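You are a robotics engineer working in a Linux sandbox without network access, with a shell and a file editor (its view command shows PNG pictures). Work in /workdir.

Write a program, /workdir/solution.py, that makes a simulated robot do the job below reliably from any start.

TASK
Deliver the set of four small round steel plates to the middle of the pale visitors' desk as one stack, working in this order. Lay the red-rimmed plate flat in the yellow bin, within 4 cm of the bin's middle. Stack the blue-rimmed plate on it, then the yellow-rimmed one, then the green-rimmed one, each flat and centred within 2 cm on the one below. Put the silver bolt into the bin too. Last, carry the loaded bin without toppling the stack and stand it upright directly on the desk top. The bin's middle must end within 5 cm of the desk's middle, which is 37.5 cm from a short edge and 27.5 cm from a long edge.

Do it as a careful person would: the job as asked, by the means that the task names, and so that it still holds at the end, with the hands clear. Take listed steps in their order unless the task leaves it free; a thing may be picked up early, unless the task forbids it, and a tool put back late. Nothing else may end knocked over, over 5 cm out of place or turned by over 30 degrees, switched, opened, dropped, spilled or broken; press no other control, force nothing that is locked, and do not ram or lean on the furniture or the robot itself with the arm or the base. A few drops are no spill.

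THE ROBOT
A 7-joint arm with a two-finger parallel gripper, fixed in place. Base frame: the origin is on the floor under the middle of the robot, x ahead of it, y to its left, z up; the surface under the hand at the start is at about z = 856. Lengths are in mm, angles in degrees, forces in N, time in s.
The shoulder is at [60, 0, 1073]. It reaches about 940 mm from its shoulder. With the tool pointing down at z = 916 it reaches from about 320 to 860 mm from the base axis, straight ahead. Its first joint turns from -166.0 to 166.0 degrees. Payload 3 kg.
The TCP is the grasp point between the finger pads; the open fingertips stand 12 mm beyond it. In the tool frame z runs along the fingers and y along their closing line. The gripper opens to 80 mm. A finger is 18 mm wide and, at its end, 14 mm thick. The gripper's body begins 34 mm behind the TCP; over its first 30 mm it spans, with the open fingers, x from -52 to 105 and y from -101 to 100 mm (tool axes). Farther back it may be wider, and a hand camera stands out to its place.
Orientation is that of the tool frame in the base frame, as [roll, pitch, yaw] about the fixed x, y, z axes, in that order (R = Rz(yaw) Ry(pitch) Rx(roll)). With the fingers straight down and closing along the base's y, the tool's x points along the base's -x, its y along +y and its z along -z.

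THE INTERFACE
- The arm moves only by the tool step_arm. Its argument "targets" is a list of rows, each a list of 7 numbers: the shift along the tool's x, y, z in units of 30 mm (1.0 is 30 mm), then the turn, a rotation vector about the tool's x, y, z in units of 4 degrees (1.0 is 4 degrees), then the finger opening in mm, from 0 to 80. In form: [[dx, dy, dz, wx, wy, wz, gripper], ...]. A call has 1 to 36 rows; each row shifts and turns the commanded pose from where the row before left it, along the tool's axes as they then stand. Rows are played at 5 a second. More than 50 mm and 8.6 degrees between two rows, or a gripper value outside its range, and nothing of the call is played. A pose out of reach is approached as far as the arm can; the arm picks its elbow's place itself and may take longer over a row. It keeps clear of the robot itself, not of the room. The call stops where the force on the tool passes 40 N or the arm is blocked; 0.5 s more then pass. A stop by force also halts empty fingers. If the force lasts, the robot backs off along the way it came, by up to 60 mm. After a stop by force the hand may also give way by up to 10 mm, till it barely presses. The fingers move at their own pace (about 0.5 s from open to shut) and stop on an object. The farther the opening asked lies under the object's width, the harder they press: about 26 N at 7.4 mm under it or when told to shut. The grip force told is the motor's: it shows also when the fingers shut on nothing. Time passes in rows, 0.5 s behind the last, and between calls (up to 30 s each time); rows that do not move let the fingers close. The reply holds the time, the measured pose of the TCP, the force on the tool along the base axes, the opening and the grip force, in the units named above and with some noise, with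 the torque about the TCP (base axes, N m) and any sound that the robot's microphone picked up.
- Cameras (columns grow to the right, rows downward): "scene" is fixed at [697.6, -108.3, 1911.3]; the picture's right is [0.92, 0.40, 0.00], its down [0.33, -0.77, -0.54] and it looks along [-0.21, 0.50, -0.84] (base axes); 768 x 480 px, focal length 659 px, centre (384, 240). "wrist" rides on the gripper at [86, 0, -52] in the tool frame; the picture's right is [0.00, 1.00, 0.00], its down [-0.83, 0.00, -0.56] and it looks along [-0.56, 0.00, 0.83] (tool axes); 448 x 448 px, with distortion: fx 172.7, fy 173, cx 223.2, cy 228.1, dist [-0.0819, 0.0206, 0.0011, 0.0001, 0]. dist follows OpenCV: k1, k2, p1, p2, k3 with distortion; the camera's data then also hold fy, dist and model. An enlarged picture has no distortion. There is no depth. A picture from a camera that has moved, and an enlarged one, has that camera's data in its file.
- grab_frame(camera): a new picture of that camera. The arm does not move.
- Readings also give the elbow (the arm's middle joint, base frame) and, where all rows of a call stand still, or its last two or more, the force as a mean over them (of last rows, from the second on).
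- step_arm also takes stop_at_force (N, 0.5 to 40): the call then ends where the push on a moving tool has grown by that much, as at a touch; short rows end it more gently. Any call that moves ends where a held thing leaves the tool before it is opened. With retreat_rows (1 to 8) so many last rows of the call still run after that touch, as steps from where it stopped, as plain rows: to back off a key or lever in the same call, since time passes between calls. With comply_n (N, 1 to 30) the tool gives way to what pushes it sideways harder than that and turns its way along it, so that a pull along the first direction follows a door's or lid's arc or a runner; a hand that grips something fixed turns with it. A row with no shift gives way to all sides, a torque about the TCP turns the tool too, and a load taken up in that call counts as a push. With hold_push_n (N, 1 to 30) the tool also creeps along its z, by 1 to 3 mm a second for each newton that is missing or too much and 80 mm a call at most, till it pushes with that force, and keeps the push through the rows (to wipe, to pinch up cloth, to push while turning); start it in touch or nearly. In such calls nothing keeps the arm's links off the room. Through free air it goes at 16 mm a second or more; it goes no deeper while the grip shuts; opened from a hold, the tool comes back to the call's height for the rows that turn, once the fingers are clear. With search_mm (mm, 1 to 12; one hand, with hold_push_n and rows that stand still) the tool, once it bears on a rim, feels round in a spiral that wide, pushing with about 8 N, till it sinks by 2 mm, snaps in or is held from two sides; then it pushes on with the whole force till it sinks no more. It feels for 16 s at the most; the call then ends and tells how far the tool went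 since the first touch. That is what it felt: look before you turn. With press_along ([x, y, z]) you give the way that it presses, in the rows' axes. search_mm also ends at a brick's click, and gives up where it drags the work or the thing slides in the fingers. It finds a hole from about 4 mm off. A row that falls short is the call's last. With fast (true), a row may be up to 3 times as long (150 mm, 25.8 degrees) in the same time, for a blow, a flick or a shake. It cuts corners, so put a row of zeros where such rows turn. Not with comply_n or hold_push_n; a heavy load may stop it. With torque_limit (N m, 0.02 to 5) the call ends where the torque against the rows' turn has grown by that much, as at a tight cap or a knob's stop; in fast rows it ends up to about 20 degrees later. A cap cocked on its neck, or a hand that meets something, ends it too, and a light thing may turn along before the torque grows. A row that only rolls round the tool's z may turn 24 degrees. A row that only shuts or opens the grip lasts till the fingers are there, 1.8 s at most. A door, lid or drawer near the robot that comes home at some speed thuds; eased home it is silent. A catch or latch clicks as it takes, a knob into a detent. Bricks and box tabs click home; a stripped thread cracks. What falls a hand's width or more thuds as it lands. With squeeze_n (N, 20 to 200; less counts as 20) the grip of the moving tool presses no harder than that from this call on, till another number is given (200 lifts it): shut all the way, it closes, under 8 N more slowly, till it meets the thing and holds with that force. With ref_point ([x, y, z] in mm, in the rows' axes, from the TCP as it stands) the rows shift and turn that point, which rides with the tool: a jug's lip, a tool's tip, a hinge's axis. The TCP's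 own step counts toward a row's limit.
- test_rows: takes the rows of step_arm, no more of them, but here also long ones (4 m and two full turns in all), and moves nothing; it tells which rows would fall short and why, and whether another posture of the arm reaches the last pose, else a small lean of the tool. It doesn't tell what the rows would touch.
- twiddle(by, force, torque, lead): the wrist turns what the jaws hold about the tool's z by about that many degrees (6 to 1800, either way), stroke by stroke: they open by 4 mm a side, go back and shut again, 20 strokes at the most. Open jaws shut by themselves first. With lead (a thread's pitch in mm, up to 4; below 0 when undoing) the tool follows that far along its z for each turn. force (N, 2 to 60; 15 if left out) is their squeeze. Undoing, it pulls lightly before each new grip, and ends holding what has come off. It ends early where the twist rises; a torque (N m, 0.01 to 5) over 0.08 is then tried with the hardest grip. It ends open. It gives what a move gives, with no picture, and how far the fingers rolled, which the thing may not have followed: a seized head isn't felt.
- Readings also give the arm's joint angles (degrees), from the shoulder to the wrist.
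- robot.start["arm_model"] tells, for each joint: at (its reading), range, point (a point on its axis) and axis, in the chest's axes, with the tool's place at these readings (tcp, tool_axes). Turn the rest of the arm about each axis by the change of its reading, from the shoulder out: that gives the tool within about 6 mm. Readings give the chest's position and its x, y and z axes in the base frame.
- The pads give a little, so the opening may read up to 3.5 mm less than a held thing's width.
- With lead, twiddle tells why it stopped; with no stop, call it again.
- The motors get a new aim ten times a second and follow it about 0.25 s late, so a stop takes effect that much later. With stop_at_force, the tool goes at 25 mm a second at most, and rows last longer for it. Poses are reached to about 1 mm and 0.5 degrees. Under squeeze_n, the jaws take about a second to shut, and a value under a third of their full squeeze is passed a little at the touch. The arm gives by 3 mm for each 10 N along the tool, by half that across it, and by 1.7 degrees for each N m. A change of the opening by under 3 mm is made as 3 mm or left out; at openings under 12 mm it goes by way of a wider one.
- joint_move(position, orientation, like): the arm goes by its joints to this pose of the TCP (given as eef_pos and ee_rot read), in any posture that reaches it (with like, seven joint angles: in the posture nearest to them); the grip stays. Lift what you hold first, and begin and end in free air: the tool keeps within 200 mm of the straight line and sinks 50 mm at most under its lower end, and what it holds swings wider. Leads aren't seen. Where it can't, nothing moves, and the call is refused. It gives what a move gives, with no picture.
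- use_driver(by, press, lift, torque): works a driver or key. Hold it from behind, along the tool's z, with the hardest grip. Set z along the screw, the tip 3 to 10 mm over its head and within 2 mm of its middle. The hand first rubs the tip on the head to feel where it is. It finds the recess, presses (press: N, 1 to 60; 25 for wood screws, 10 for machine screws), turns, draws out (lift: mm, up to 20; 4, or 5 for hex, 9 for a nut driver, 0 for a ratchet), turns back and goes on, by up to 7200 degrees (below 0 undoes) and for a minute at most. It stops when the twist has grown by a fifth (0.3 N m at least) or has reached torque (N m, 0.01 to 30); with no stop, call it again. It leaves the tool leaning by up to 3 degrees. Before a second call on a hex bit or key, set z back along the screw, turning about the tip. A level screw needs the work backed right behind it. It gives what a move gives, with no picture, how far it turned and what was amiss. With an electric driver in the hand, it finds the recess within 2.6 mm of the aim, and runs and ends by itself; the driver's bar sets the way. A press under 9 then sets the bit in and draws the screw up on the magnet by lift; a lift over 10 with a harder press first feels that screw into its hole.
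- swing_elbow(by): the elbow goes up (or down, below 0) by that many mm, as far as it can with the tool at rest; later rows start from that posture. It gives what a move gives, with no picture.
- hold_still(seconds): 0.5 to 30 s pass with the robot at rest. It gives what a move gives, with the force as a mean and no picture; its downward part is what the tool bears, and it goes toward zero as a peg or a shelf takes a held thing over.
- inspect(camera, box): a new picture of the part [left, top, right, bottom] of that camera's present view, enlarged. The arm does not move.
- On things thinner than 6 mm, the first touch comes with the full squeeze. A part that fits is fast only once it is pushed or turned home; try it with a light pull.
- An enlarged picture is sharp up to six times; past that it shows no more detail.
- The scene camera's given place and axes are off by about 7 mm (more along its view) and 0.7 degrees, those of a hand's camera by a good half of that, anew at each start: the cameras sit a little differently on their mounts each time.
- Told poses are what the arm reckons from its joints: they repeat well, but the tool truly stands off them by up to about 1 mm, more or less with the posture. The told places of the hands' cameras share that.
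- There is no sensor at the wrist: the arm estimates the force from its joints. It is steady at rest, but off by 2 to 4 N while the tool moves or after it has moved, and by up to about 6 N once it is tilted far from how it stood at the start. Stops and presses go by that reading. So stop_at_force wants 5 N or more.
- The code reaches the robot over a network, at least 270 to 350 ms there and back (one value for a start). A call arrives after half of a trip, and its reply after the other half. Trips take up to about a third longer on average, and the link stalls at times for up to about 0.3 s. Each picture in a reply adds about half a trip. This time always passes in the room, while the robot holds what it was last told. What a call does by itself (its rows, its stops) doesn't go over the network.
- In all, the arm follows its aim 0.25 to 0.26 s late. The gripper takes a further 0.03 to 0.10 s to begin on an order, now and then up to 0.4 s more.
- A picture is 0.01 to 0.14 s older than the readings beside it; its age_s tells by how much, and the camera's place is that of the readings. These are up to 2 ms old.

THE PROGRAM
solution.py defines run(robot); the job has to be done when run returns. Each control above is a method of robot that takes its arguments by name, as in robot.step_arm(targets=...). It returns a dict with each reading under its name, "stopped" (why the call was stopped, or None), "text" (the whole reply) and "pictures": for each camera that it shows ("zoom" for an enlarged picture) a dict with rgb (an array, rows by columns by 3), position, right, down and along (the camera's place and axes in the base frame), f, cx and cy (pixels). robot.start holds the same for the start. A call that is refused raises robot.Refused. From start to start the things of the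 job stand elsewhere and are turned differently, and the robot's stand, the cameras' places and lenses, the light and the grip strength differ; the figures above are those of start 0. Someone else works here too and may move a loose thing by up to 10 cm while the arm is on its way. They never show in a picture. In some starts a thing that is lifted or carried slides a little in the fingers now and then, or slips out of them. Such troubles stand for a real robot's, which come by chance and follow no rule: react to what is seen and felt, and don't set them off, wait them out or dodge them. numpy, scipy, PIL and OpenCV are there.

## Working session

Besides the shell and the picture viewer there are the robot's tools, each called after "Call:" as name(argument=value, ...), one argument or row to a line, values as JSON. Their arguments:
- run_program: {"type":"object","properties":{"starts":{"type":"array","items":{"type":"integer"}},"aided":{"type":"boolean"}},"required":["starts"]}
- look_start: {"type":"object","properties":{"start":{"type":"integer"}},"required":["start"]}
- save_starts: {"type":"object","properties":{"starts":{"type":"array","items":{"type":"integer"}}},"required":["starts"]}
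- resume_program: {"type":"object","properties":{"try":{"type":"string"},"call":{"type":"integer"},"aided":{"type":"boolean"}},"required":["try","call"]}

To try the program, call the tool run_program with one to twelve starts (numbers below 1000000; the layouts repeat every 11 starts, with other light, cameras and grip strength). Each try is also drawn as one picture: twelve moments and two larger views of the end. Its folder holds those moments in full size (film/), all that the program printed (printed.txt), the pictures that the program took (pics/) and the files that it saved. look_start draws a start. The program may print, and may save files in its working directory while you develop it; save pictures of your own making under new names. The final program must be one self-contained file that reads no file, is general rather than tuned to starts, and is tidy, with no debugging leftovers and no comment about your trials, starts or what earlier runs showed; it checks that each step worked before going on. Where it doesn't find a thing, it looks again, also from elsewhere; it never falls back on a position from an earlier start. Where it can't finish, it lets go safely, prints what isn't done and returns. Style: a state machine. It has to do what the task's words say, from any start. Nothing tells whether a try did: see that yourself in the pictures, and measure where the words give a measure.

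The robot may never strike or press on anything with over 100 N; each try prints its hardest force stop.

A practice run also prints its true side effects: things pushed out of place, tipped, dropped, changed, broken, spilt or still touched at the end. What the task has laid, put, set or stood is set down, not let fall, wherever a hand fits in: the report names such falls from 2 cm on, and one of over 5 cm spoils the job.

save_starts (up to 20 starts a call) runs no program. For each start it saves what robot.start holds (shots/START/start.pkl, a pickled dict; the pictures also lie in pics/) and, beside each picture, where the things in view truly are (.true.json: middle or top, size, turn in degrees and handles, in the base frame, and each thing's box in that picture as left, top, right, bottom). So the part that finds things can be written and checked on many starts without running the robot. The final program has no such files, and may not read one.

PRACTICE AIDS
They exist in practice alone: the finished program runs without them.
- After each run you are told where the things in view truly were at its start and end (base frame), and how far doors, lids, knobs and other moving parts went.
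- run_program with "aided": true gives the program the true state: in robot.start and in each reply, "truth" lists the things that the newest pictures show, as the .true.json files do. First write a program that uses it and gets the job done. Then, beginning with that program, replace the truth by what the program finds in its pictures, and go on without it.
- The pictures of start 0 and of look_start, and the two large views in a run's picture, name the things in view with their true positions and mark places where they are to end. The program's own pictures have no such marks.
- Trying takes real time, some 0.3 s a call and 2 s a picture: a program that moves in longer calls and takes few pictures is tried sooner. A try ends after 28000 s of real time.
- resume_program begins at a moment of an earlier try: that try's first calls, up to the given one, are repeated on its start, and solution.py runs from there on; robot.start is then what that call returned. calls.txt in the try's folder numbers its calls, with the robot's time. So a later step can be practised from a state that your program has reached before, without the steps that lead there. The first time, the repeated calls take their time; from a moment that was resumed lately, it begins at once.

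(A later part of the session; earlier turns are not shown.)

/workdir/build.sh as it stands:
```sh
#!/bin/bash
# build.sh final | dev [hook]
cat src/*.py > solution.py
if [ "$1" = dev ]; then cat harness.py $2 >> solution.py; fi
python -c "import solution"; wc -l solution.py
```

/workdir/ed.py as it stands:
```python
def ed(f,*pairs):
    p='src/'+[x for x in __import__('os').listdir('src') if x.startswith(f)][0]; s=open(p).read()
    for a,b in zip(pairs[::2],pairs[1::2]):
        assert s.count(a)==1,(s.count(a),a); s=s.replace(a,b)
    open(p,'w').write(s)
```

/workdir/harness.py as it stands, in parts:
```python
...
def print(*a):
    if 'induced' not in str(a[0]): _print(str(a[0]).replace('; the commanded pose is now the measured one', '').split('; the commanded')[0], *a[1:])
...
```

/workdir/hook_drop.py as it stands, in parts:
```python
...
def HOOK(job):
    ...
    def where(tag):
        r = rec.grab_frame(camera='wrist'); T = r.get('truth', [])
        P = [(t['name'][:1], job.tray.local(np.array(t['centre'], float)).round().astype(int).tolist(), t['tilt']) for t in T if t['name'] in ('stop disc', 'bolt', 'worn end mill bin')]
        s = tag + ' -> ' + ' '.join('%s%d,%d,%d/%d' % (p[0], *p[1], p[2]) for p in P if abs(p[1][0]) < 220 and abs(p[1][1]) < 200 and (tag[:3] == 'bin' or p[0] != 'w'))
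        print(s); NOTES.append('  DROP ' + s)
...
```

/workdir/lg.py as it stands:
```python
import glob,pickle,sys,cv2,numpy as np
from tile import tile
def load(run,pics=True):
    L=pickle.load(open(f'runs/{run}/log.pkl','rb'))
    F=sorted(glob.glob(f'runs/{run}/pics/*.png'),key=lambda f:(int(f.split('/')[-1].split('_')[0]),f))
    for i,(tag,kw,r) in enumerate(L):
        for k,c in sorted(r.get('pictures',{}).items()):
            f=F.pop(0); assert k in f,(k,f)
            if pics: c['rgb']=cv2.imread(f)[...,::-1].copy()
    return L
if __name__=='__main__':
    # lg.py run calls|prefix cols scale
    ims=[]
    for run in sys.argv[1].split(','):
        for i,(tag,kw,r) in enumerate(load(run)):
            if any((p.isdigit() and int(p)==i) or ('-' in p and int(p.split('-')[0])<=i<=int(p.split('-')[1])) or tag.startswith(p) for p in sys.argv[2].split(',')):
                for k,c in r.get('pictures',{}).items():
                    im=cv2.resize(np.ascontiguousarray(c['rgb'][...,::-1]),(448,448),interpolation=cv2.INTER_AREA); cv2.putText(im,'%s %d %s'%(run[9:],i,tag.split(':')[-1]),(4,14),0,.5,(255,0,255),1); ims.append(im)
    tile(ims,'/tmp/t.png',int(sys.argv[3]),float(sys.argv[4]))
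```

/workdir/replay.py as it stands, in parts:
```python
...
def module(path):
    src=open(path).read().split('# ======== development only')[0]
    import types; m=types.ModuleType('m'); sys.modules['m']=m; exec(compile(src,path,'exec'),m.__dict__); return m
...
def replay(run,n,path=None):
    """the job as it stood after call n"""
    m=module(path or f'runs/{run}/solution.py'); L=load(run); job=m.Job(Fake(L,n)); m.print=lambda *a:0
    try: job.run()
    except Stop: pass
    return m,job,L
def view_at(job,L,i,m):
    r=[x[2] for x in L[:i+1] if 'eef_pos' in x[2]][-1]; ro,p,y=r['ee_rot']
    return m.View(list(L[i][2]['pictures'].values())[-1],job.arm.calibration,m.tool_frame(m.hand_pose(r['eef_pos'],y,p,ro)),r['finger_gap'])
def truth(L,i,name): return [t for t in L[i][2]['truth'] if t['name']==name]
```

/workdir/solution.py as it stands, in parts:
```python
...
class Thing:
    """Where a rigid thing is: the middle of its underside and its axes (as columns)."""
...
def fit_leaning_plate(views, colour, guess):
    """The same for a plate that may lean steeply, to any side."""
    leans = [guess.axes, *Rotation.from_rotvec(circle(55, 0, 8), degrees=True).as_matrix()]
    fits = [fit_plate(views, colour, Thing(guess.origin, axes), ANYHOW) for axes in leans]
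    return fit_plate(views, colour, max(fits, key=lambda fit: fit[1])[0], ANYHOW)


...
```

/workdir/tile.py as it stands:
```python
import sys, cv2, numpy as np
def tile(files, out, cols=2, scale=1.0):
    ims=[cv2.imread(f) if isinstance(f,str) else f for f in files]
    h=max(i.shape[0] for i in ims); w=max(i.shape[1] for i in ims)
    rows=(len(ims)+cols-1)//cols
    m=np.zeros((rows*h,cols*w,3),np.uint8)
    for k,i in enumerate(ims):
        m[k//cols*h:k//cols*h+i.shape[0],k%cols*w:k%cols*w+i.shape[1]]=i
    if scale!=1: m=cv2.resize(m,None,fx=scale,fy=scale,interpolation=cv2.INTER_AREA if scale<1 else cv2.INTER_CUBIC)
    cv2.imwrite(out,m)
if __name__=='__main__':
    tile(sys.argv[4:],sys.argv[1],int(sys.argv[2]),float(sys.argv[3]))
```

```bash
cd /workdir; cat > t13.py <<'EOF'
from replay import *
import time
m0,job,L=replay('018_start15',20)
m=module('solution.py')
views=[view_at(job,L,i,m) for i in range(32,50) if 'zoom' in L[i][2].get('pictures',{})][-3:]
g=m.Thing(np.array([577.5,220.5,905.3]),np.eye(3))
t=time.time(); p,s=m.fit_leaning_plate(views,'red',g); print(p.origin,p.tilt,s,time.time()-t)
print([ (t['centre'],t['tilt']) for t in truth(L,48,'stop disc')])
EOF
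python t13.py; for r in 018_start21 018_start22; do grep -n "DROP yellow" -A12 runs/$r/notes.txt | cut -c1-150; done
```

```text
[584.9 230.9 896.2] 65.582717948842 127 0.4199211597442627
[([581.0, 228.0, 899.0], 65), ([470.0, 333.0, 862.0], 0), ([351.0, 348.0, 862.0], 0), ([470.0, 172.0, 862.0], 0)]
204:  DROP yellow@-105 -> s-14,18,9/0 s-15,19,21/0 s-169,46,-13/180 s-208,-59,-13/0
205-  TROUBLE induced at [568, 362, 1034, 180, 0, 134]
206- 599.7 call 315 recover yellow pose [568, 362, 1034, 180, 0, 134] gap 0.0
207- 601.9 call 317 search yellow pose [568, 362, 1056, 180, 0, 134] gap 12.0
208-    fit_plate ('yellow', 3, ([608.4, 387.7, 877.3], 0, 23.6), 49)
209-    fit_plate ('yellow', 3, ([586.8, 390.1, 883.1], 1, 6.4), 49)
210-    fit_plate ('yellow', 3, ([567.0, 264.8, 894.4], 0, 17.0), 28)
211-    fit_plate ('yellow', 3, ([611.2, 390.9, 872.0], -2, 33.3), 48)
212- 628.6 call 335 inspect yellow pose [643, 384, 1056, 180, 0, 355] gap 79.8
213-    fit_bin (2, ([617.8, 385.0, 872.3], 44, 0.5), 883)
214- 640.3 call 341 decide yellow pose [566, 356, 1056, 180, 0, 224] gap 79.8
215- 640.3 call 341 grip_bin bin pose [566, 356, 1056, 180, 0, 224] gap 79.8
216-    fit_bin (1, ([615.5, 384.8, 875.0], 44, 0.0), 754)
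203:  DROP yellow@-123 -> s-12,8,10/0 s-12,8,22/0 s-122,-4,17/136 s-197,-142,6/0 b-137,16,9/0
204-  TROUBLE induced at [494, 486, 1014, 180, 0, 133]
205- 638.1 call 331 recover yellow pose [494, 486, 1014, 180, 0, 133] gap 0.0
206- 640.7 call 333 search yellow pose [494, 486, 1057, 180, 0, 133] gap 12.0
207-    fit_plate ('yellow', 3, ([457.8, 438.5, 879.8], -1, 9.1), 72)
208-    fit_plate ('yellow', 3, ([490.2, 402.8, 875.8], 1, 20.6), 40)
209-    fit_plate ('yellow', 3, ([519.7, 519.3, 864.3], 1, 10.2), 46)
210-    fit_plate ('yellow', 3, ([456.3, 437.2, 879.2], -1, 8.8), 49)
211- 668.0 call 351 inspect yellow pose [492, 442, 1056, 180, 0, 368] gap 80.0
212-    fit_bin (2, ([540.8, 520.6, 854.9], 43, 0.8), 860)
213- 680.4 call 357 decide yellow pose [488, 492, 1056, 180, 0, 224] gap 80.0
214- 680.4 call 357 grip_bin bin pose [488, 492, 1056, 180, 0, 224] gap 80.0
215-    fit_bin (1, ([539.1, 520.7, 856.0], 44, 0.0), 682)
```

```bash
cd /workdir; python lg.py 018_start21 318-335 4 0.7; grep -h -B1 "inspect" runs/01[2-8]*/notes.txt | grep fit_plate | grep "', 3," | awk '{print $2,$NF}' | sort | tr '\n' ' '
```

```text
('blue', 134) ('blue', 156) ('blue', 163) ('blue', 173) ('blue', 177) ('blue', 177) ('blue', 186) ('blue', 195) ('blue', 202) ('green', 128) ('green', 129) ('green', 132) ('green', 132) ('green', 134) ('green', 135) ('green', 136) ('green', 136) ('green', 136) ('green', 137) ('green', 138) ('green', 204) ('red', 126) ('red', 127) ('red', 130) ('red', 130) ('red', 130) ('red', 130) ('red', 177) ('red', 194) ('red', 194) ('red', 195) ('red', 195) ('red', 195) ('red', 195) ('red', 195) ('red', 195) ('red', 195) ('red', 195) ('red', 196) ('red', 196) ('red', 196) ('red', 196) ('red', 197) ('red', 197) ('red', 197) ('red', 197) ('red', 198) ('red', 198) ('red',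 198) ('red', 198) ('red', 199) ('red', 199) ('red', 199) ('red', 200) ('red', 200) ('red', 201) ('red', 201) ('red', 201) ('red', 202) ('red', 203) ('red', 48) ('yellow', 101) ('yellow', 104) ('yellow', 106) ('yellow', 107) ('yellow', 107) ('yellow', 108) ('yellow', 111) ('yellow', 119) ('yellow', 200) ('yellow', 200) ('yellow', 200) ('yellow', 201) ('yellow', 201) ('yellow', 201) ('yellow', 201) ('yellow', 201) ('yellow', 201) ('yellow', 201) ('yellow', 202) ('yellow', 203) ('yellow', 203) ('yellow', 45) ('yellow', 45) ('yellow', 45) ('yellow', 46) ('yellow', 48) ('yellow', 49) ('yellow', 92) ('yellow', 96) ('yellow', 99) ('yellow', 99) 
```

View /tmp/t.png

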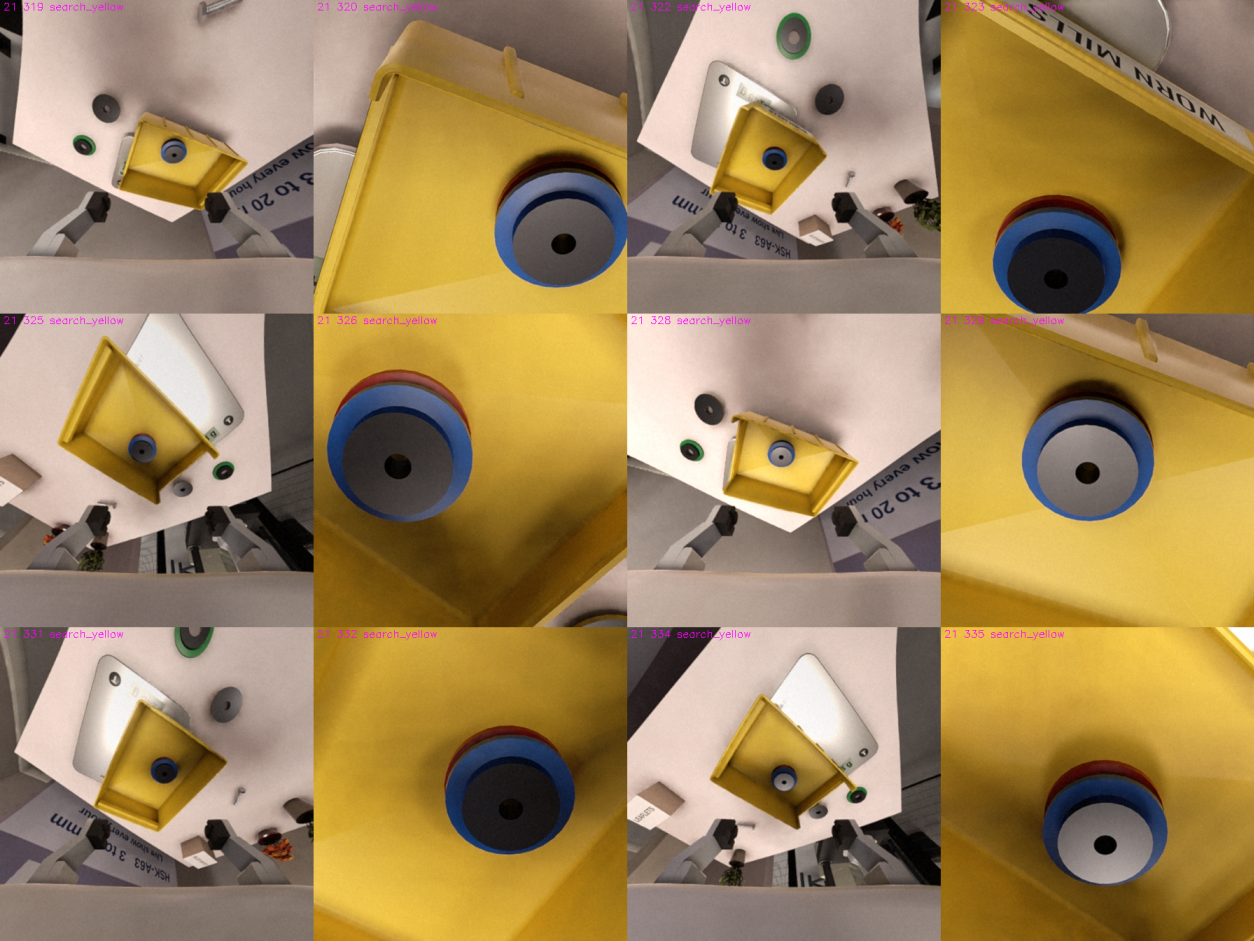

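```bash
cd /workdir; python - <<'EOF'
from ed import ed
ed('e','if support >= 45 else None','if support >= 70 else None')
EOF
sed -i 's/^ZONE = .*/ZONE = (-100, -25)/' hook_drop.py; ./build.sh dev hook_drop.py
```

```text
1375 solution.py
```

Call:
run_program(
  starts=[15,16,18,21,22],
  aided=true,
)

```text
start 15: the program ran to its end; ended at 2052 s after 1084 calls; force stops 0; side effects: stop disc tipped; bolt was dropped, not set down; bolt was let fall 6 cm into its place; picture: runs/019_start15/film.png
truly, at the start (base frame, mm): stop disc middle [535.0, 456.0, 862.0], turned -110.0 degrees; mill bin top [669.0, 294.0, 879.0], turned -45.0 degrees; stop disc middle [470.0, 333.0, 862.0], turned 100.0 degrees; stop disc middle [351.0, 348.0, 862.0], turned 3.0 degrees; stop disc middle [470.0, 172.0, 862.0], turned -94.0 degrees; bolt middle [684.0, 489.0, 865.0], turned 77.0 degrees; worn end mill bin middle [669.0, 295.0, 910.0], turned -45.0 degrees; visitor counter top [501.0, 484.0, 856.0], turned -64.0 degrees; potted plant middle [242.0, 556.0, 933.0], turned -45.0 degrees
truly, at the end (base frame, mm): stop disc middle [494.0, 486.0, 866.0], turned -117.0 degrees; mill bin top [501.0, 488.0, 860.0], turned -45.0 degrees; stop disc middle [503.0, 477.0, 878.0], turned 133.0 degrees; stop disc middle [483.0, 497.0, 884.0], turned -15.0 degrees; stop disc middle [461.0, 516.0, 879.0], turned -115.0 degrees; bolt middle [480.0, 444.0, 869.0], turned 135.0 degrees; worn end mill bin middle [501.0, 488.0, 891.0], turned -45.0 degrees; visitor counter top [501.0, 484.0, 856.0], turned -64.0 degrees; potted plant middle [242.0, 556.0, 933.0], turned -45.0 degrees; bowl of dried flowers middle [286.0, 694.0, 911.0], turned -45.0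 degrees; bench scale middle [656.0, 281.0, 865.0], turned -45.0 degrees; leaflet box middle [540.0, 745.0, 886.0], turned -64.0 degrees; bench scale tare button middle [634.0, 182.0, 875.0], slid to -0.0 (shut 0.0, open 2.0)
truly, parts that move: bench scale tare button slides from 0 (shut) to 2 (open) mm: 0.2 at the start, -0 to 2 on the way, -0 at the end
red@-78 -> s-55,13,10/1 s-115,167,-13/0 b147,129,-10/0
blue@-58 -> s-23,16,9/0 s-41,16,21/0 b146,128,-10/0
yellow@-74 -> s-23,16,9/0 s-25,17,21/0 s-70,22,18/22 b146,128,-10/0
green@-58 -> s-23,16,9/0 s-24,16,21/0 s-24,17,33/0 s-73,20,23/35 b134,155,-10/0
approach (green): the arm fell short of its aim
recover (green): the arm fell short of its aim
bolt@-48 -> s-6,17,9/0 s-7,19,21/0 s-7,19,33/0 s-9,20,45/0 b-46,-32,12/0
bin@130 -> s-3,152,2/12 s-4,157,13/12 s-4,185,13/59 s-7,193,24/59 b-42,119,12/12 w3,140,30/12
grip_bin (bin): stopped in row 10: the force on the tool changed by as much as was asked
grip_bin (bin): stopped in row 11: the force on the tool changed by as much as was asked
approach (yellow): it isn't where it was
grip (yellow): the fingers are 0 mm apart
Not done: the yellow-rimmed plate isn't stacked; the green-rimmed plate isn't stacked
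2050 s ?red ~red ?red _red ?blu _blu ?yel ~yel ?yel ?blu ~blu ?blu ~blu ?blu _blu ~yel ?yel ~yel ?yel ~yel ?yel ?yel _yel _blu ~red ?red _red _blu _yel ?gre ?gre ~gre ?gre ?yel ~yel ?yel _blu _yel ~gre ?gre ~gre ?gre _gre _blu _yel _gre _bol ?bol surveybin surveybin surveybin ?gre ?yel ?yel give_upyel

start 16: the program ran to its end; ended at 583 s after 291 calls; force stops 0; side effects: stop disc tipped; picture: runs/019_start16/film.png
truly, at the start (base frame, mm): stop disc middle [404.0, 520.0, 862.0], turned -50.0 degrees; mill bin top [669.0, 269.0, 879.0], turned -45.0 degrees; stop disc middle [427.0, 340.0, 862.0], turned -24.0 degrees; stop disc middle [470.0, 196.0, 862.0], turned 34.0 degrees; stop disc middle [447.0, 30.0, 862.0], turned 128.0 degrees; bolt middle [561.0, 545.0, 865.0], turned -177.0 degrees; worn end mill bin middle [669.0, 269.0, 910.0], turned -45.0 degrees; visitor counter top [501.0, 413.0, 856.0], turned -64.0 degrees
truly, at the end (base frame, mm): stop disc middle [624.0, 249.0, 884.0], turned -18.0 degrees; mill bin top [670.0, 271.0, 878.0], turned -44.0 degrees; stop disc middle [427.0, 340.0, 862.0], turned -24.0 degrees; stop disc middle [470.0, 196.0, 862.0], turned 34.0 degrees; stop disc middle [447.0, 30.0, 862.0], turned 128.0 degrees; bolt middle [561.0, 545.0, 865.0], turned -177.0 degrees; worn end mill bin middle [670.0, 271.0, 909.0], turned -44.0 degrees; visitor counter top [501.0, 413.0, 856.0], turned -64.0 degrees; potted plant middle [242.0, 531.0, 933.0], turned -45.0 degrees; bowl of dried flowers middle [285.0, 669.0, 911.0], turned -45.0 degrees; leaflet box middle [540.0, 674.0, 886.0], turned -64.0 degrees
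truly, parts that move: bench scale tare button slides from 0 (shut) to 2 (open) mm: 0.2 at the start, -0 to 0.2 on the way, -0 at the end
red@-95 -> s-48,17,9/180 s-195,89,-13/0
Not done: the red-rimmed plate isn't stacked; the blue-rimmed plate isn't stacked; the yellow-rimmed plate isn't stacked; the green-rimmed plate isn't stacked; the bolt isn't in the bin; the bin doesn't stand at the desk's middle
582 s ?red ?red ?red ?red ?red ?red ?red ?red ?red ?red ?red ?red give_upred

start 18: the program ran to its end; ended at 535 s after 323 calls; force stops 0; side effects: bolt was dropped, not set down; bolt was let fall 7 cm into its place; picture: runs/019_start18/film.png
truly, at the start (base frame, mm): stop disc middle [411.0, 418.0, 862.0], turned 141.0 degrees; mill bin top [659.0, 284.0, 879.0], turned -45.0 degrees; stop disc middle [501.0, 534.0, 862.0], turned 56.0 degrees; stop disc middle [414.0, 266.0, 862.0], turned 27.0 degrees; stop disc middle [484.0, 181.0, 862.0], turned -127.0 degrees; bolt middle [484.0, 403.0, 865.0], turned -141.0 degrees; worn end mill bin middle [659.0, 285.0, 910.0], turned -45.0 degrees; visitor counter top [501.0, 484.0, 856.0], turned -64.0 degrees; potted plant middle [233.0, 547.0, 933.0], turned -45.0 degrees; bowl of dried flowers middle [276.0, 684.0, 911.0], turned -45.0 degrees
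truly, at the end (base frame, mm): stop disc middle [479.0, 480.0, 866.0], turned 140.0 degrees; mill bin top [506.0, 485.0, 860.0], turned -46.0 degrees; stop disc middle [478.0, 480.0, 878.0], turned 56.0 degrees; stop disc middle [479.0, 479.0, 890.0], turned 21.0 degrees; stop disc middle [478.0, 478.0, 902.0], turned -168.0 degrees; bolt middle [465.0, 417.0, 869.0], turned 133.0 degrees; worn end mill bin middle [506.0, 485.0, 891.0], turned -46.0 degrees; visitor counter top [501.0, 484.0, 856.0], turned -64.0 degrees; potted plant middle [233.0, 547.0, 933.0], turned -45.0 degrees; bowl of dried flowers middle [276.0, 684.0, 911.0], turned -45.0 degrees; bench scale middle [646.0, 271.0, 865.0], turned -45.0 degrees; leaflet box middle [540.0, 745.0, 886.0], turned -64.0 degrees; bench scale tare button middle [624.0, 172.0, 875.0], slid to -0.0 (shut 0.0, open 2.0)
truly, parts that move: bench scale tare button slides from 0 (shut) to 2 (open) mm: 0.2 at the start, -0 to 0.8 on the way, -0 at the end
red@-27 -> s-27,17,10/0 s-188,160,-13/0 s-198,50,-13/0
blue@-34 -> s-23,17,9/0 s-23,19,21/0 s-189,160,-13/0 s-198,51,-13/0
yellow@-31 -> s-23,16,9/0 s-23,16,21/0 s-26,16,33/0 s-199,51,-13/0
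green@-29 -> s-23,16,9/0 s-23,16,21/0 s-24,17,33/0 s-36,16,45/0
bolt@-84 -> s-23,16,9/0 s-23,16,21/0 s-24,17,33/0 s-25,16,45/0 b-76,-20,12/0
bin@210 -> b-53,184,-6/0
Done: the loaded bin stands at the desk's middle.
532 s ?red _red ?blu _blu ?yel _yel ?gre _gre ?bol surveybin

start 21: the program ran to its end; ended at 962 s after 510 calls; force stops 0; side effects: stop disc tipped; picture: runs/019_start21/film.png
truly, at the start (base frame, mm): stop disc middle [356.0, 632.0, 862.0], turned 59.0 degrees; mill bin top [672.0, 337.0, 879.0], turned -45.0 degrees; stop disc middle [479.0, 391.0, 862.0], turned -97.0 degrees; stop disc middle [407.0, 175.0, 862.0], turned 128.0 degrees; stop disc middle [509.0, 198.0, 862.0], turned -51.0 degrees; bolt middle [417.0, 525.0, 865.0], turned 79.0 degrees; worn end mill bin middle [672.0, 337.0, 910.0], turned -45.0 degrees; visitor counter top [501.0, 484.0, 856.0], turned -64.0 degrees; bench scale tare button middle [637.0, 224.0, 875.0], slid to 0.2 (shut 0.0, open 2.0); bench scale middle [659.0, 324.0, 865.0], turned -45.0 degrees
truly, at the end (base frame, mm): stop disc middle [652.0, 337.0, 884.0], turned -143.0 degrees; mill bin top [674.0, 337.0, 878.0], turned -44.0 degrees; stop disc middle [651.0, 337.0, 896.0], turned -102.0 degrees; stop disc middle [652.0, 337.0, 908.0], turned 114.0 degrees; stop disc middle [610.0, 304.0, 884.0], turned 22.0 degrees; bolt middle [417.0, 525.0, 865.0], turned 79.0 degrees; worn end mill bin middle [674.0, 337.0, 909.0], turned -44.0 degrees; visitor counter top [501.0, 484.0, 856.0], turned -64.0 degrees; potted plant middle [245.0, 600.0, 933.0], turned -45.0 degrees; bowl of dried flowers middle [289.0, 737.0, 911.0], turned -45.0 degrees; leaflet box middle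 [540.0, 745.0, 886.0], turned -64.0 degrees
truly, parts that move: bench scale tare button slides from 0 (shut) to 2 (open) mm: 0.2 at the start, -0 to 0.2 on the way, -0 at the end
red@-70 -> s-50,16,9/0 s-100,174,-13/0 s-214,16,-13/0
blue@-37 -> s-23,17,9/0 s-28,18,21/0 s-216,18,-13/0
yellow@-75 -> s-20,17,9/0 s-20,17,21/0 s-69,15,18/22 s-216,18,-13/0
green@-65 -> s-17,16,9/0 s-17,17,21/0 s-17,16,33/0 s-70,23,9/180
Not done: the green-rimmed plate isn't stacked; the bolt isn't in the bin; the bin doesn't stand at the desk's middle
961 s ?red ~red ?red _red ?blu _blu ?yel ~yel ?yel ~yel ?yel _yel _yel ?gre ?gre ?gre ?gre ?gre ?gre ?gre ?gre ?gre ?gre ?gre ?gre give_upgre

start 22: the program ran to its end; ended at 1033 s after 565 calls; force stops 0; side effects: stop disc tipped; picture: runs/019_start22/film.png
truly, at the start (base frame, mm): stop disc middle [349.0, 530.0, 862.0], turned -151.0 degrees; mill bin top [709.0, 371.0, 879.0], turned -45.0 degrees; stop disc middle [515.0, 582.0, 862.0], turned -4.0 degrees; stop disc middle [413.0, 246.0, 862.0], turned -5.0 degrees; stop disc middle [496.0, 282.0, 862.0], turned 147.0 degrees; bolt middle [431.0, 438.0, 865.0], turned 142.0 degrees; worn end mill bin middle [709.0, 371.0, 910.0], turned -45.0 degrees; visitor counter top [537.0, 519.0, 856.0], turned -64.0 degrees; potted plant middle [282.0, 633.0, 933.0], turned -45.0 degrees
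truly, at the end (base frame, mm): stop disc middle [683.0, 366.0, 884.0], turned 68.0 degrees; mill bin top [709.0, 372.0, 878.0], turned -44.0 degrees; stop disc middle [684.0, 367.0, 896.0], turned -4.0 degrees; stop disc middle [641.0, 325.0, 903.0], turned -22.0 degrees; stop disc middle [496.0, 282.0, 862.0], turned 147.0 degrees; bolt middle [431.0, 438.0, 865.0], turned 142.0 degrees; worn end mill bin middle [709.0, 372.0, 909.0], turned -44.0 degrees; visitor counter top [537.0, 519.0, 856.0], turned -64.0 degrees; bench scale tare button middle [674.0, 258.0, 875.0], slid to -0.0 (shut 0.0, open 2.0); bench scale middle [696.0, 358.0, 865.0], turned -45.0 degrees
truly, parts that move: bench scale tare button slides from 0 (shut) to 2 (open) mm: 0.2 at the start, -0 to 1.4 on the way, -0 at the end
red@-56 -> s-31,18,10/0 s-215,87,-13/0
blue@-35 -> s-23,15,9/0 s-24,17,21/0 s-215,87,-13/0
yellow@-87 -> s-23,15,9/0 s-21,15,21/0 s-82,15,28/54 s-215,87,-13/0
Not done: the yellow-rimmed plate isn't stacked; the green-rimmed plate isn't stacked; the bolt isn't in the bin; the bin doesn't stand at the desk's middle
1032 s ?red _red ?blu _blu ?yel ?yel ?yel ?yel ?yel ?yel ?yel ?yel ?yel ?yel ?yel ?yel give_upyel
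```

```bash
cd /workdir; for r in runs/01[023]_start*; do [ -f $r/notes.txt ] && grep -H -B3 -A6 "TROUBLE.*left the tool" $r/notes.txt | grep -v "fit_bin\|recover" | awk '/TROUBLE/{t=1; sub(/.*notes.txt/,""); print "'$(basename $r)'", prev; next} / call .* (carry|set_down|carry_bin|grip) /{prev=$0; sub(/.*call [0-9]+ /,"",prev); sub(/ pose.*/,"",prev)}' ; done | tr '\n' ';'; echo; ls -d runs/01[023]_start*/notes.txt | wc -l
```

```text
012_start10 set_down red;012_start3 carry bolt;013_start17 carry red;013_start17 carry green;013_start17 carry bolt;013_start17 carry bolt;013_start20 carry yellow;013_start20 carry bolt;013_start20 carry_bin bin;013_start25 carry yellow;013_start8 carry yellow;
22
```

```bash
cd /workdir; grep -n "DROP yellow" -A14 runs/019_start22/notes.txt | cut -c1-150; n=$(grep "DROP yellow" -A4 runs/019_start22/notes.txt | grep search | awk '{print $3}'); python lg.py 019_start22 $n-$((n+19)) 4 0.7
```

```text
122:  DROP yellow@-87 -> s-23,15,9/0 s-21,15,21/0 s-82,15,28/54 s-215,87,-13/0
123-  TROUBLE induced at [675, 358, 1023, 180, 0, 135]
124- 236.5 call 142 recover yellow pose [675, 358, 1023, 180, 0, 135] gap 0.0
125- 239.0 call 144 search yellow pose [675, 358, 1056, 180, 0, 135] gap 12.0
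126-    fit_plate ('yellow', 3, ([643.9, 324.9, 898.5], -2, 20.9), 54)
127-    fit_plate ('yellow', 3, ([672.6, 352.5, 872.9], -5, 36.1), 58)
128-    fit_plate ('yellow', 3, ([699.0, 370.2, 874.4], -1, 28.0), 50)
129-    fit_plate ('yellow', 3, ([673.1, 352.5, 871.0], -6, 34.0), 40)
130-    fit_plate ('yellow', 3, ([679.0, 351.8, 873.8], -6, 74.6), 21)
131-    fit_plate ('yellow', 3, ([675.6, 352.8, 878.4], 1, 47.1), 14)
132-    fit_plate ('yellow', 3, ([663.6, 354.7, 869.9], -22, 53.9), 35)
133-    fit_plate ('yellow', 3, ([670.3, 353.7, 871.7], -4, 38.5), 42)
134-    fit_plate ('yellow', 3, ([673.3, 350.5, 870.1], 2, 39.7), 38)
135-    fit_plate ('yellow', 3, ([665.4, 361.2, 884.4], 47, 100.1), 18)
136-    fit_plate ('yellow', 3, ([670.2, 355.9, 881.9], 24, 68.8), 10)
```

View /tmp/t.png

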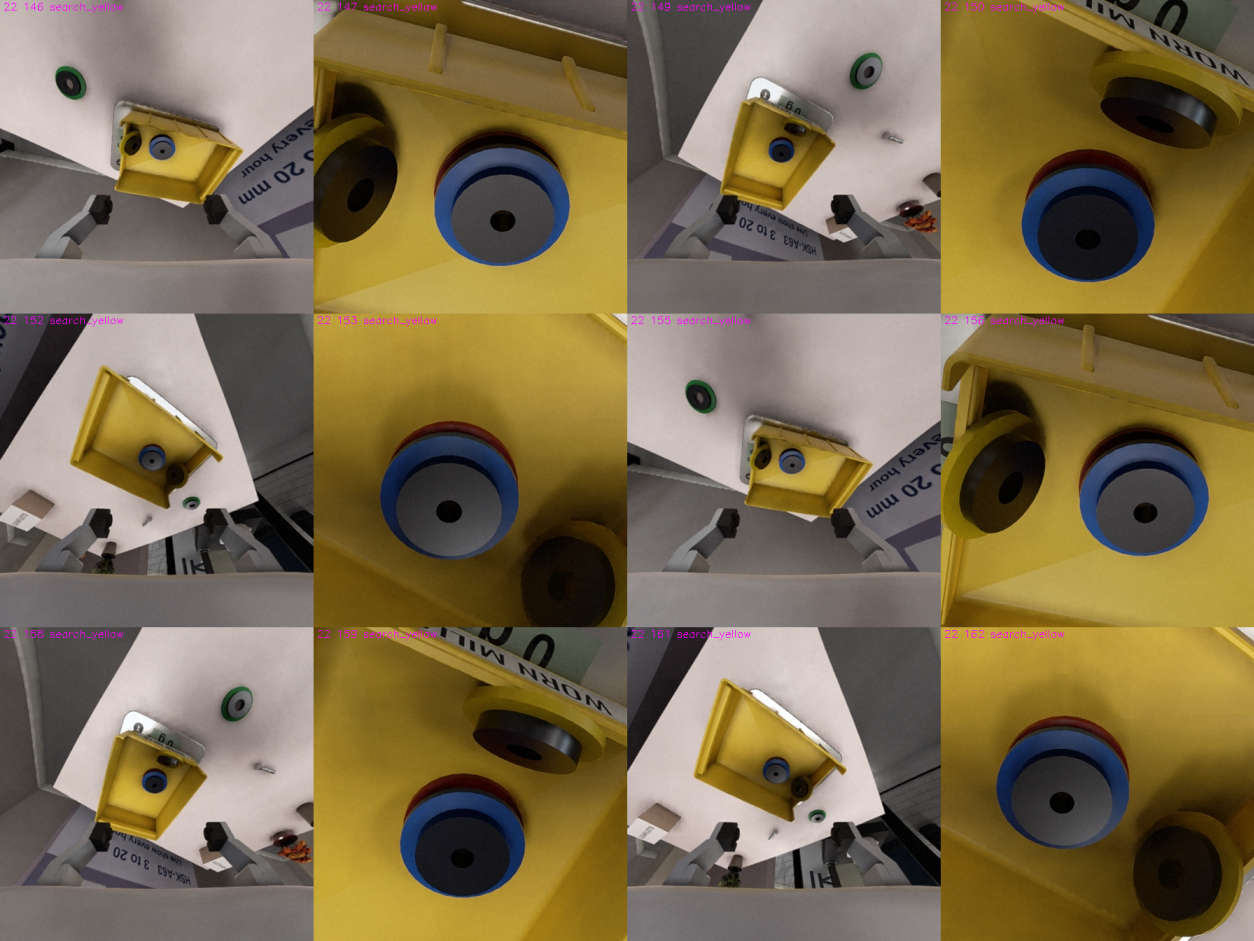

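```bash
cd /workdir; grep -v "fit_\|decide\|inspect\|bolt_g" runs/019_start15/notes.txt | cut -c1-120 | sed -n '18,200p' | awk '{ $1=$1 };1' | sed 's/ pose / /; s/call //; s/, /,/g' | tr '\n' '|' | cut -c1-9000
```

```text
189.6 109 grip blue [471,332,889,180,0,135] gap 54.0|193.5 111 carry blue [471,333,875,180,0,135] gap 38.5|DROP blue@-58 -> s-23,16,9/0 s-41,16,21/0 b146,128,-10/0|TROUBLE induced at [642,290,1011,180,0,135]|202.7 115 recover blue [642,290,1011,180,0,135] gap 0.0|205.2 117 search blue [642,289,1056,180,0,135] gap 12.1|244.4 141 approach blue [618,265,1056,180,0,225] gap 79.9|253.7 147 grip blue [630,276,925,180,0,135] gap 54.0|257.6 149 carry blue [631,278,910,180,0,134] gap 38.3|259.8 150 set_down blue [643,290,921,180,0,134] gap 38.3|270.1 159 approach yellow [618,266,1057,180,0,225] gap 79.9|279.0 165 grip yellow [351,348,890,180,0,135] gap 54.0|282.9 167 carry yellow [350,348,875,180,0,135] gap 39.1|DROP yellow@-74 -> s-23,16,9/0 s-25,17,21/0 s-70,22,18/22 b146,128,-10/0|TROUBLE induced at [640,290,1022,180,0,135]|291.8 171 recover yellow [640,290,1022,180,0,135] gap 0.0|294.3 173 search yellow [640,290,1056,180,0,135] gap 12.1|332.7 197 approach yellow [618,266,1056,180,0,225] gap 79.9|332.7 197 drag yellow [618,266,1056,180,0,225] gap 79.9|356.5 202 search yellow [638,235,928,180,0,135] gap 0.0|398.9 228 search blue [618,266,1056,180,0,225] gap 79.9|440.1 252 approach blue [618,265,1056,180,0,225] gap 79.9|440.1 252 drag blue [618,265,1056,180,0,225] gap 79.9|456.7 257 search blue [668,256,938,180,0,135] gap 0.0|497.1 282 approach blue [618,264,1056,180,0,225] gap 79.9|497.1 282 drag blue [618,264,1056,180,0,225] gap 79.9|514.3 287 search blue [672,254,940,180,0,135] gap 0.0|554.7 312 approach blue [618,265,1056,180,0,225] gap 79.9|566.1 318 grip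 blue [662,259,923,194,-22,330] gap 54.0|570.5 320 carry blue [664,258,912,194,-22,330] gap 36.2|574.5 321 set_down blue [494,452,908,180,-22,330] gap 36.2|578.2 323 approach yellow [493,451,878,180,-22,330] gap 48.2|578.2 323 drag yellow [493,451,878,180,-22,330] gap 48.2|602.4 329 search yellow [648,250,916,180,0,136] gap 0.0|642.9 354 approach yellow [621,262,1056,180,0,226] gap 79.7|642.9 354 drag yellow [621,262,1056,180,0,226] gap 79.7|676.7 359 search yellow [693,236,928,188,0,137] gap 0.0|716.8 384 approach yellow [656,253,1056,180,0,228] gap 79.9|716.8 384 drag yellow [656,253,1056,180,0,228] gap 79.9|751.7 389 search yellow [714,236,931,195,0,302] gap 0.0|819.9 426 search yellow [741,252,1057,180,0,342] gap 79.9|864.2 450 approach yellow [656,253,1056,180,0,228] gap 79.9|874.7 456 grip yellow [711,222,914,174,-20,320] gap 54.0|878.7 458 carry yellow [711,221,900,174,-20,320] gap 36.2|884.2 459 set_down yellow [391,320,917,180,-32,320] gap 36.2|889.1 461 approach blue [391,318,880,180,-32,320] gap 48.2|901.8 468 grip blue [497,448,890,180,0,137] gap 54.0|905.7 470 carry blue [497,448,876,180,0,137] gap 38.3|907.2 471 set_down blue [493,451,886,180,0,137] gap 38.3|910.2 473 approach red [493,451,876,180,0,137] gap 48.2|910.2 473 drag red [493,451,876,180,0,137] gap 48.2|929.4 479 search red [669,286,927,172,0,137] gap 0.0|970.2 504 approach red [655,254,1057,180,0,228] gap 79.9|979.0 510 grip red [678,279,913,180,0,137] gap 54.0|982.4 512 carry red [678,279,898,180,0,137] gap 38.0|984.4 513 set_down red [678,280,915,180,0,137] gap 38.0|995.2 522 approach blue [654,254,1056,180,0,227] gap 79.9|1003.9 528 grip blue [493,450,889,180,0,137] gap 54.0|1007.9 530 carry blue [494,451,875,180,0,137] gap 38.3|1014.1 531 set_down blue [677,278,920,180,0,137] gap 38.3|1024.6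 540 approach yellow [655,253,1057,180,0,227] gap 79.9|1033.2 546 grip yellow [390,320,890,180,0,137] gap 54.0|1037.2 548 carry yellow [390,320,875,180,0,137] gap 36.5|1043.0 549 set_down yellow [678,279,933,180,0,137] gap 36.5|1053.4 558 approach green [655,254,1056,180,0,227] gap 79.9|1062.4 564 grip green [470,172,890,180,0,137] gap 54.0|1066.4 566 carry green [471,172,876,180,0,137] gap 39.1|DROP green@-58 -> s-23,16,9/0 s-24,16,21/0 s-24,17,33/0 s-73,20,23/35 b134,155,-10/0|TROUBLE induced at [675,277,1035,180,0,137]|1073.9 570 recover green [675,277,1035,180,0,137] gap 0.0|1076.2 572 search green [676,276,1056,180,0,137] gap 12.1|1117.3 597 approach green [655,254,1055,180,0,228] gap 79.7|TROUBLE the arm fell short of its aim at [637,238,940,144,15,125]|1128.8 602 recover green [637,238,940,144,15,125] gap 51.7|TROUBLE the arm fell short of its aim at [636,238,1042,144,15,125]|1130.4 603 recover green [636,238,1042,144,15,125] gap 53.8|1131.5 604 search green [637,238,1056,144,15,125] gap 53.8|1171.1 628 approach green [655,253,1055,180,0,228] gap 79.7|1171.1 628 drag green [655,253,1055,180,0,228] gap 79.7|1206.4 633 search green [686,229,929,165,0,137] gap 0.0|1246.8 658 search yellow [656,254,1056,180,0,227] gap 79.9|1288.6 682 approach yellow [657,254,1056,180,0,228] gap 79.9|1288.6 682 drag yellow [657,254,1056,180,0,228] gap 79.9|1319.1 688 search yellow [713,247,929,180,0,137] gap 0.0|1359.7 713 approach blue [656,254,1055,180,0,228] gap 79.9|1370.9 719 grip blue [701,305,927,180,-12,107] gap 54.0|1374.8 721 carry blue [701,305,912,180,-12,108] gap 36.4|1379.2 722 set_down blue [493,451,900,180,-12,152] gap 36.4|1382.8 724 approach yellow [493,451,878,180,-12,152] gap 48.2|1396.2 731 grip yellow [720,244,916,180,-32,327] gap 54.0|1400.1 733 carry yellow [720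,244,901,180,-32,327] gap 38.9|1405.7 734 set_down yellow [390,318,916,180,-32,328] gap 38.9|1410.1 736 approach green [392,319,880,180,-32,327] gap 47.9|1410.1 736 drag green [392,319,880,180,-32,327] gap 47.9|1433.4 742 search green [695,246,927,180,0,302] gap 0.0|1477.5 767 approach green [656,253,1057,180,0,228] gap 79.7|1477.5 767 drag green [656,253,1057,180,0,228] gap 79.7|1505.8 772 search green [696,249,930,188,0,302] gap 0.0|1550.2 797 approach green [654,253,1055,180,0,227] gap 79.9|1560.4 803 grip green [708,234,913,180,-12,317] gap 54.0|1564.4 805 carry green [708,235,901,180,-12,317] gap 36.0|1568.5 806 set_down green [467,160,899,180,-12,317] gap 36.0|1572.0 808 approach blue [467,160,879,180,-12,317] gap 48.1|1584.3 815 grip blue [493,452,890,180,0,137] gap 54.0|1588.4 817 carry blue [493,451,875,180,0,137] gap 38.9|1594.6 818 set_down blue [688,290,922,180,0,137] gap 38.9|1604.9 827 approach yellow [654,252,1056,180,0,227] gap 79.9|1613.7 833 grip yellow [391,319,890,180,0,137] gap 53.8|1617.7 835 carry yellow [392,319,875,180,0,137] gap 37.6|1624.0 836 set_down yellow [685,291,933,180,0,137] gap 37.6|1633.9 845 approach green [654,252,1056,180,0,227] gap 79.7|1643.0 851 grip green [468,160,889,180,0,137] gap 53.6|1646.4 853 carry green [468,160,876,180,0,137] gap 36.4|1650.8 854 set_down green [685,291,944,180,0,137] gap 36.4|1663.1 864 approach bolt [654,254,1056,180,0,227] gap 79.9|1673.2 868 grip bolt [682,491,891,180,-15,120] gap 52.0|1676.4 870 carry bolt [683,489,874,180,-15,120] gap 8.5|1679.1 871 set_down bolt [549,505,900,180,-15,165] gap 8.5|1683.0 873 approach bolt [550,506,872,180,-15,165] gap 16.4|1695.2 878 grip bolt [553,504,892,180,0,344] gap 51.7|1698.7 880 carry bolt [553,504,872,180,0,345] gap 8.3|DROP bolt@-48 -> s-6,17,9/0 s-7,19,21/0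 s-7,19,33/0 s-9,20,45/0 b-46,-32,12/0|TROUBLE induced at [695,228,1035,180,0,317]|1711.1 884 recover bolt [695,228,1035,180,0,317] gap 0.0|1713.5 886 search bolt [694,229,1055,180,0,317] gap 12.1|1742.4 906 grip_bin bin [655,252,1056,180,0,227] gap 79.9|1754.5 912 carry_bin bin [640,320,930,181,0,227] gap 3.1|DROP bin@130 -> s-3,152,2/12 s-4,157,13/12 s-4,185,13/59 s-7,193,24/59 b-42,119,12/12 w3,140,30/12|TROUBLE induced at [536,424,1034,180,0,227]|1763.4 917 recover bin [536,424,1034,180,0,227] gap 0.0|1765.7 919 survey bin [536,424,1055,180,0,227] gap 12.1|1790.7 933 grip_bin bin [557,345,1056,180,0,226] gap 79.9|TROUBLE stopped in row 10: the force on the tool changed by as much as was asked; the commanded now lies on the r|1799.7 938 recover bin [539,424,916,192,0,226] gap 20.0|1801.5 939 survey bin [539,422,1056,192,0,226] gap 20.0|1826.3 953 grip_bin bin [558,345,1055,180,0,226] gap 79.9|TROUBLE stopped in row 11: the force on the tool changed by as much as was asked; the commanded now lies on the r|1835.1 958 recover bin [538,423,915,192,0,225] gap 20.3|1837.0 959 survey bin [538,422,1056,192,0,225] gap 20.3|1863.2 973 grip_bin bin [557,344,1056,180,0,226] gap 79.6|1873.2 979 carry_bin bin [540,422,908,193,0,225] gap 3.1|1897.0 993 search green [453,454,1056,180,0,226] gap 79.7|1940.5 1019 approach yellow [452,455,1057,180,0,225] gap 79.7|TROUBLE it isn't where it was at [474,506,1055,180,0,144]|1948.2 1021 recover yellow [474,506,1055,180,0,144] gap 79.7|1948.2 1021 search yellow [474,506,1055,180,0,144] gap 79.7|1991.2 1048 approach yellow [451,455,1057,180,0,225] gap 79.7|2002.6 1054 grip yellow [464,516,918,183,9,135] gap 53.6|TROUBLE the fingers are 0 mm apart at [463,514,904,182,9,134]|2006.2 1056 recover yellow [463,514,904,182,9,134] gap 0.0|2009.5 1058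 search yellow [463,515,1056,182,9,134] gap 12.1|2049.6 1084 give_up yellow [451,455,1057,180,0,225] gap 79.9|
```

```bash
cd /workdir; cat exp_lib.py; cat exp2.py | head -30; for r in 019_start16 019_start21 018_start21 018_start22 019_start22 018_start15; do echo $r; grep -A3 "DROP.*/\(180\|136\|54\|65\)" runs/$r/notes.txt | grep "DROP\|search" | cut -c1-120; done
```

```text
def T(robot, tag='', pic=True):
    r = robot.grab_frame(camera='scene')
    b = [t for t in r['truth'] if t['name'] == 'worn end mill bin'][0]
    tray = Thing(np.array(b['centre'], float) - 35 * UP, turned(b['yaw'] + 90))
    P = [(tray.local(np.array(t['centre'], float)).round().tolist(), t['tilt']) for t in r['truth'] if t['name'] in ('stop disc', 'bolt')]
    print(tag, 'bin', b['centre'], b['yaw'], b['tilt'], [p for p in P if max(abs(p[0][0]), abs(p[0][1])) < 110])
    return tray, P
def run(robot):
    arm = Arm(robot); show = lambda r: print(r['time'], r['eef_pos'], r['joint angles'], r['elbow'], r['stopped'], r['text'].split('chest axes')[1][70:200])
    show(robot.start)
    show(robot.swing_elbow(by=200))
    r = robot.start; q = list(r['joint angles']); q[0] = bearing(arm.pose[:3] - SHOULDER); q[2] = q[4] = 0; q[6] = twist(arm.pose)
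    arm.reading = robot.joint_move(position=r['eef_pos'], orientation=r['ee_rot'], like=[float(x) for x in q]); show(arm.reading)
    arm.travel(hand_pose([698, 350, 1056], 135)); show(arm.reading)
    show(robot.swing_elbow(by=200))
019_start16
  DROP red@-95 -> s-48,17,9/180 s-195,89,-13/0
  58.5 call 31 search red pose [626, 249, 1056, 180, 0, 135] gap 12.0
019_start21
  DROP green@-65 -> s-17,16,9/0 s-17,17,21/0 s-17,16,33/0 s-70,23,9/180
 564.6 call 306 search green pose [650, 336, 1056, 180, 0, 135] gap 12.0
018_start21
  DROP yellow@-105 -> s-14,18,9/0 s-15,19,21/0 s-169,46,-13/180 s-208,-59,-13/0
 601.9 call 317 search yellow pose [568, 362, 1056, 180, 0, 134] gap 12.0
018_start22
  DROP yellow@-123 -> s-12,8,10/0 s-12,8,22/0 s-122,-4,17/136 s-197,-142,6/0 b-137,16,9/0
 640.7 call 333 search yellow pose [494, 486, 1057, 180, 0, 133] gap 12.0
019_start22
  DROP yellow@-87 -> s-23,15,9/0 s-21,15,21/0 s-82,15,28/54 s-215,87,-13/0
 239.0 call 144 search yellow pose [675, 358, 1056, 180, 0, 135] gap 12.0
018_start15
  DROP red@-112 -> s-109,15,24/65 s-115,168,-13/0 b147,129,-10/0
  56.7 call 31 search red pose [618, 263, 1055, 180, 0, 135] gap 12.1
```

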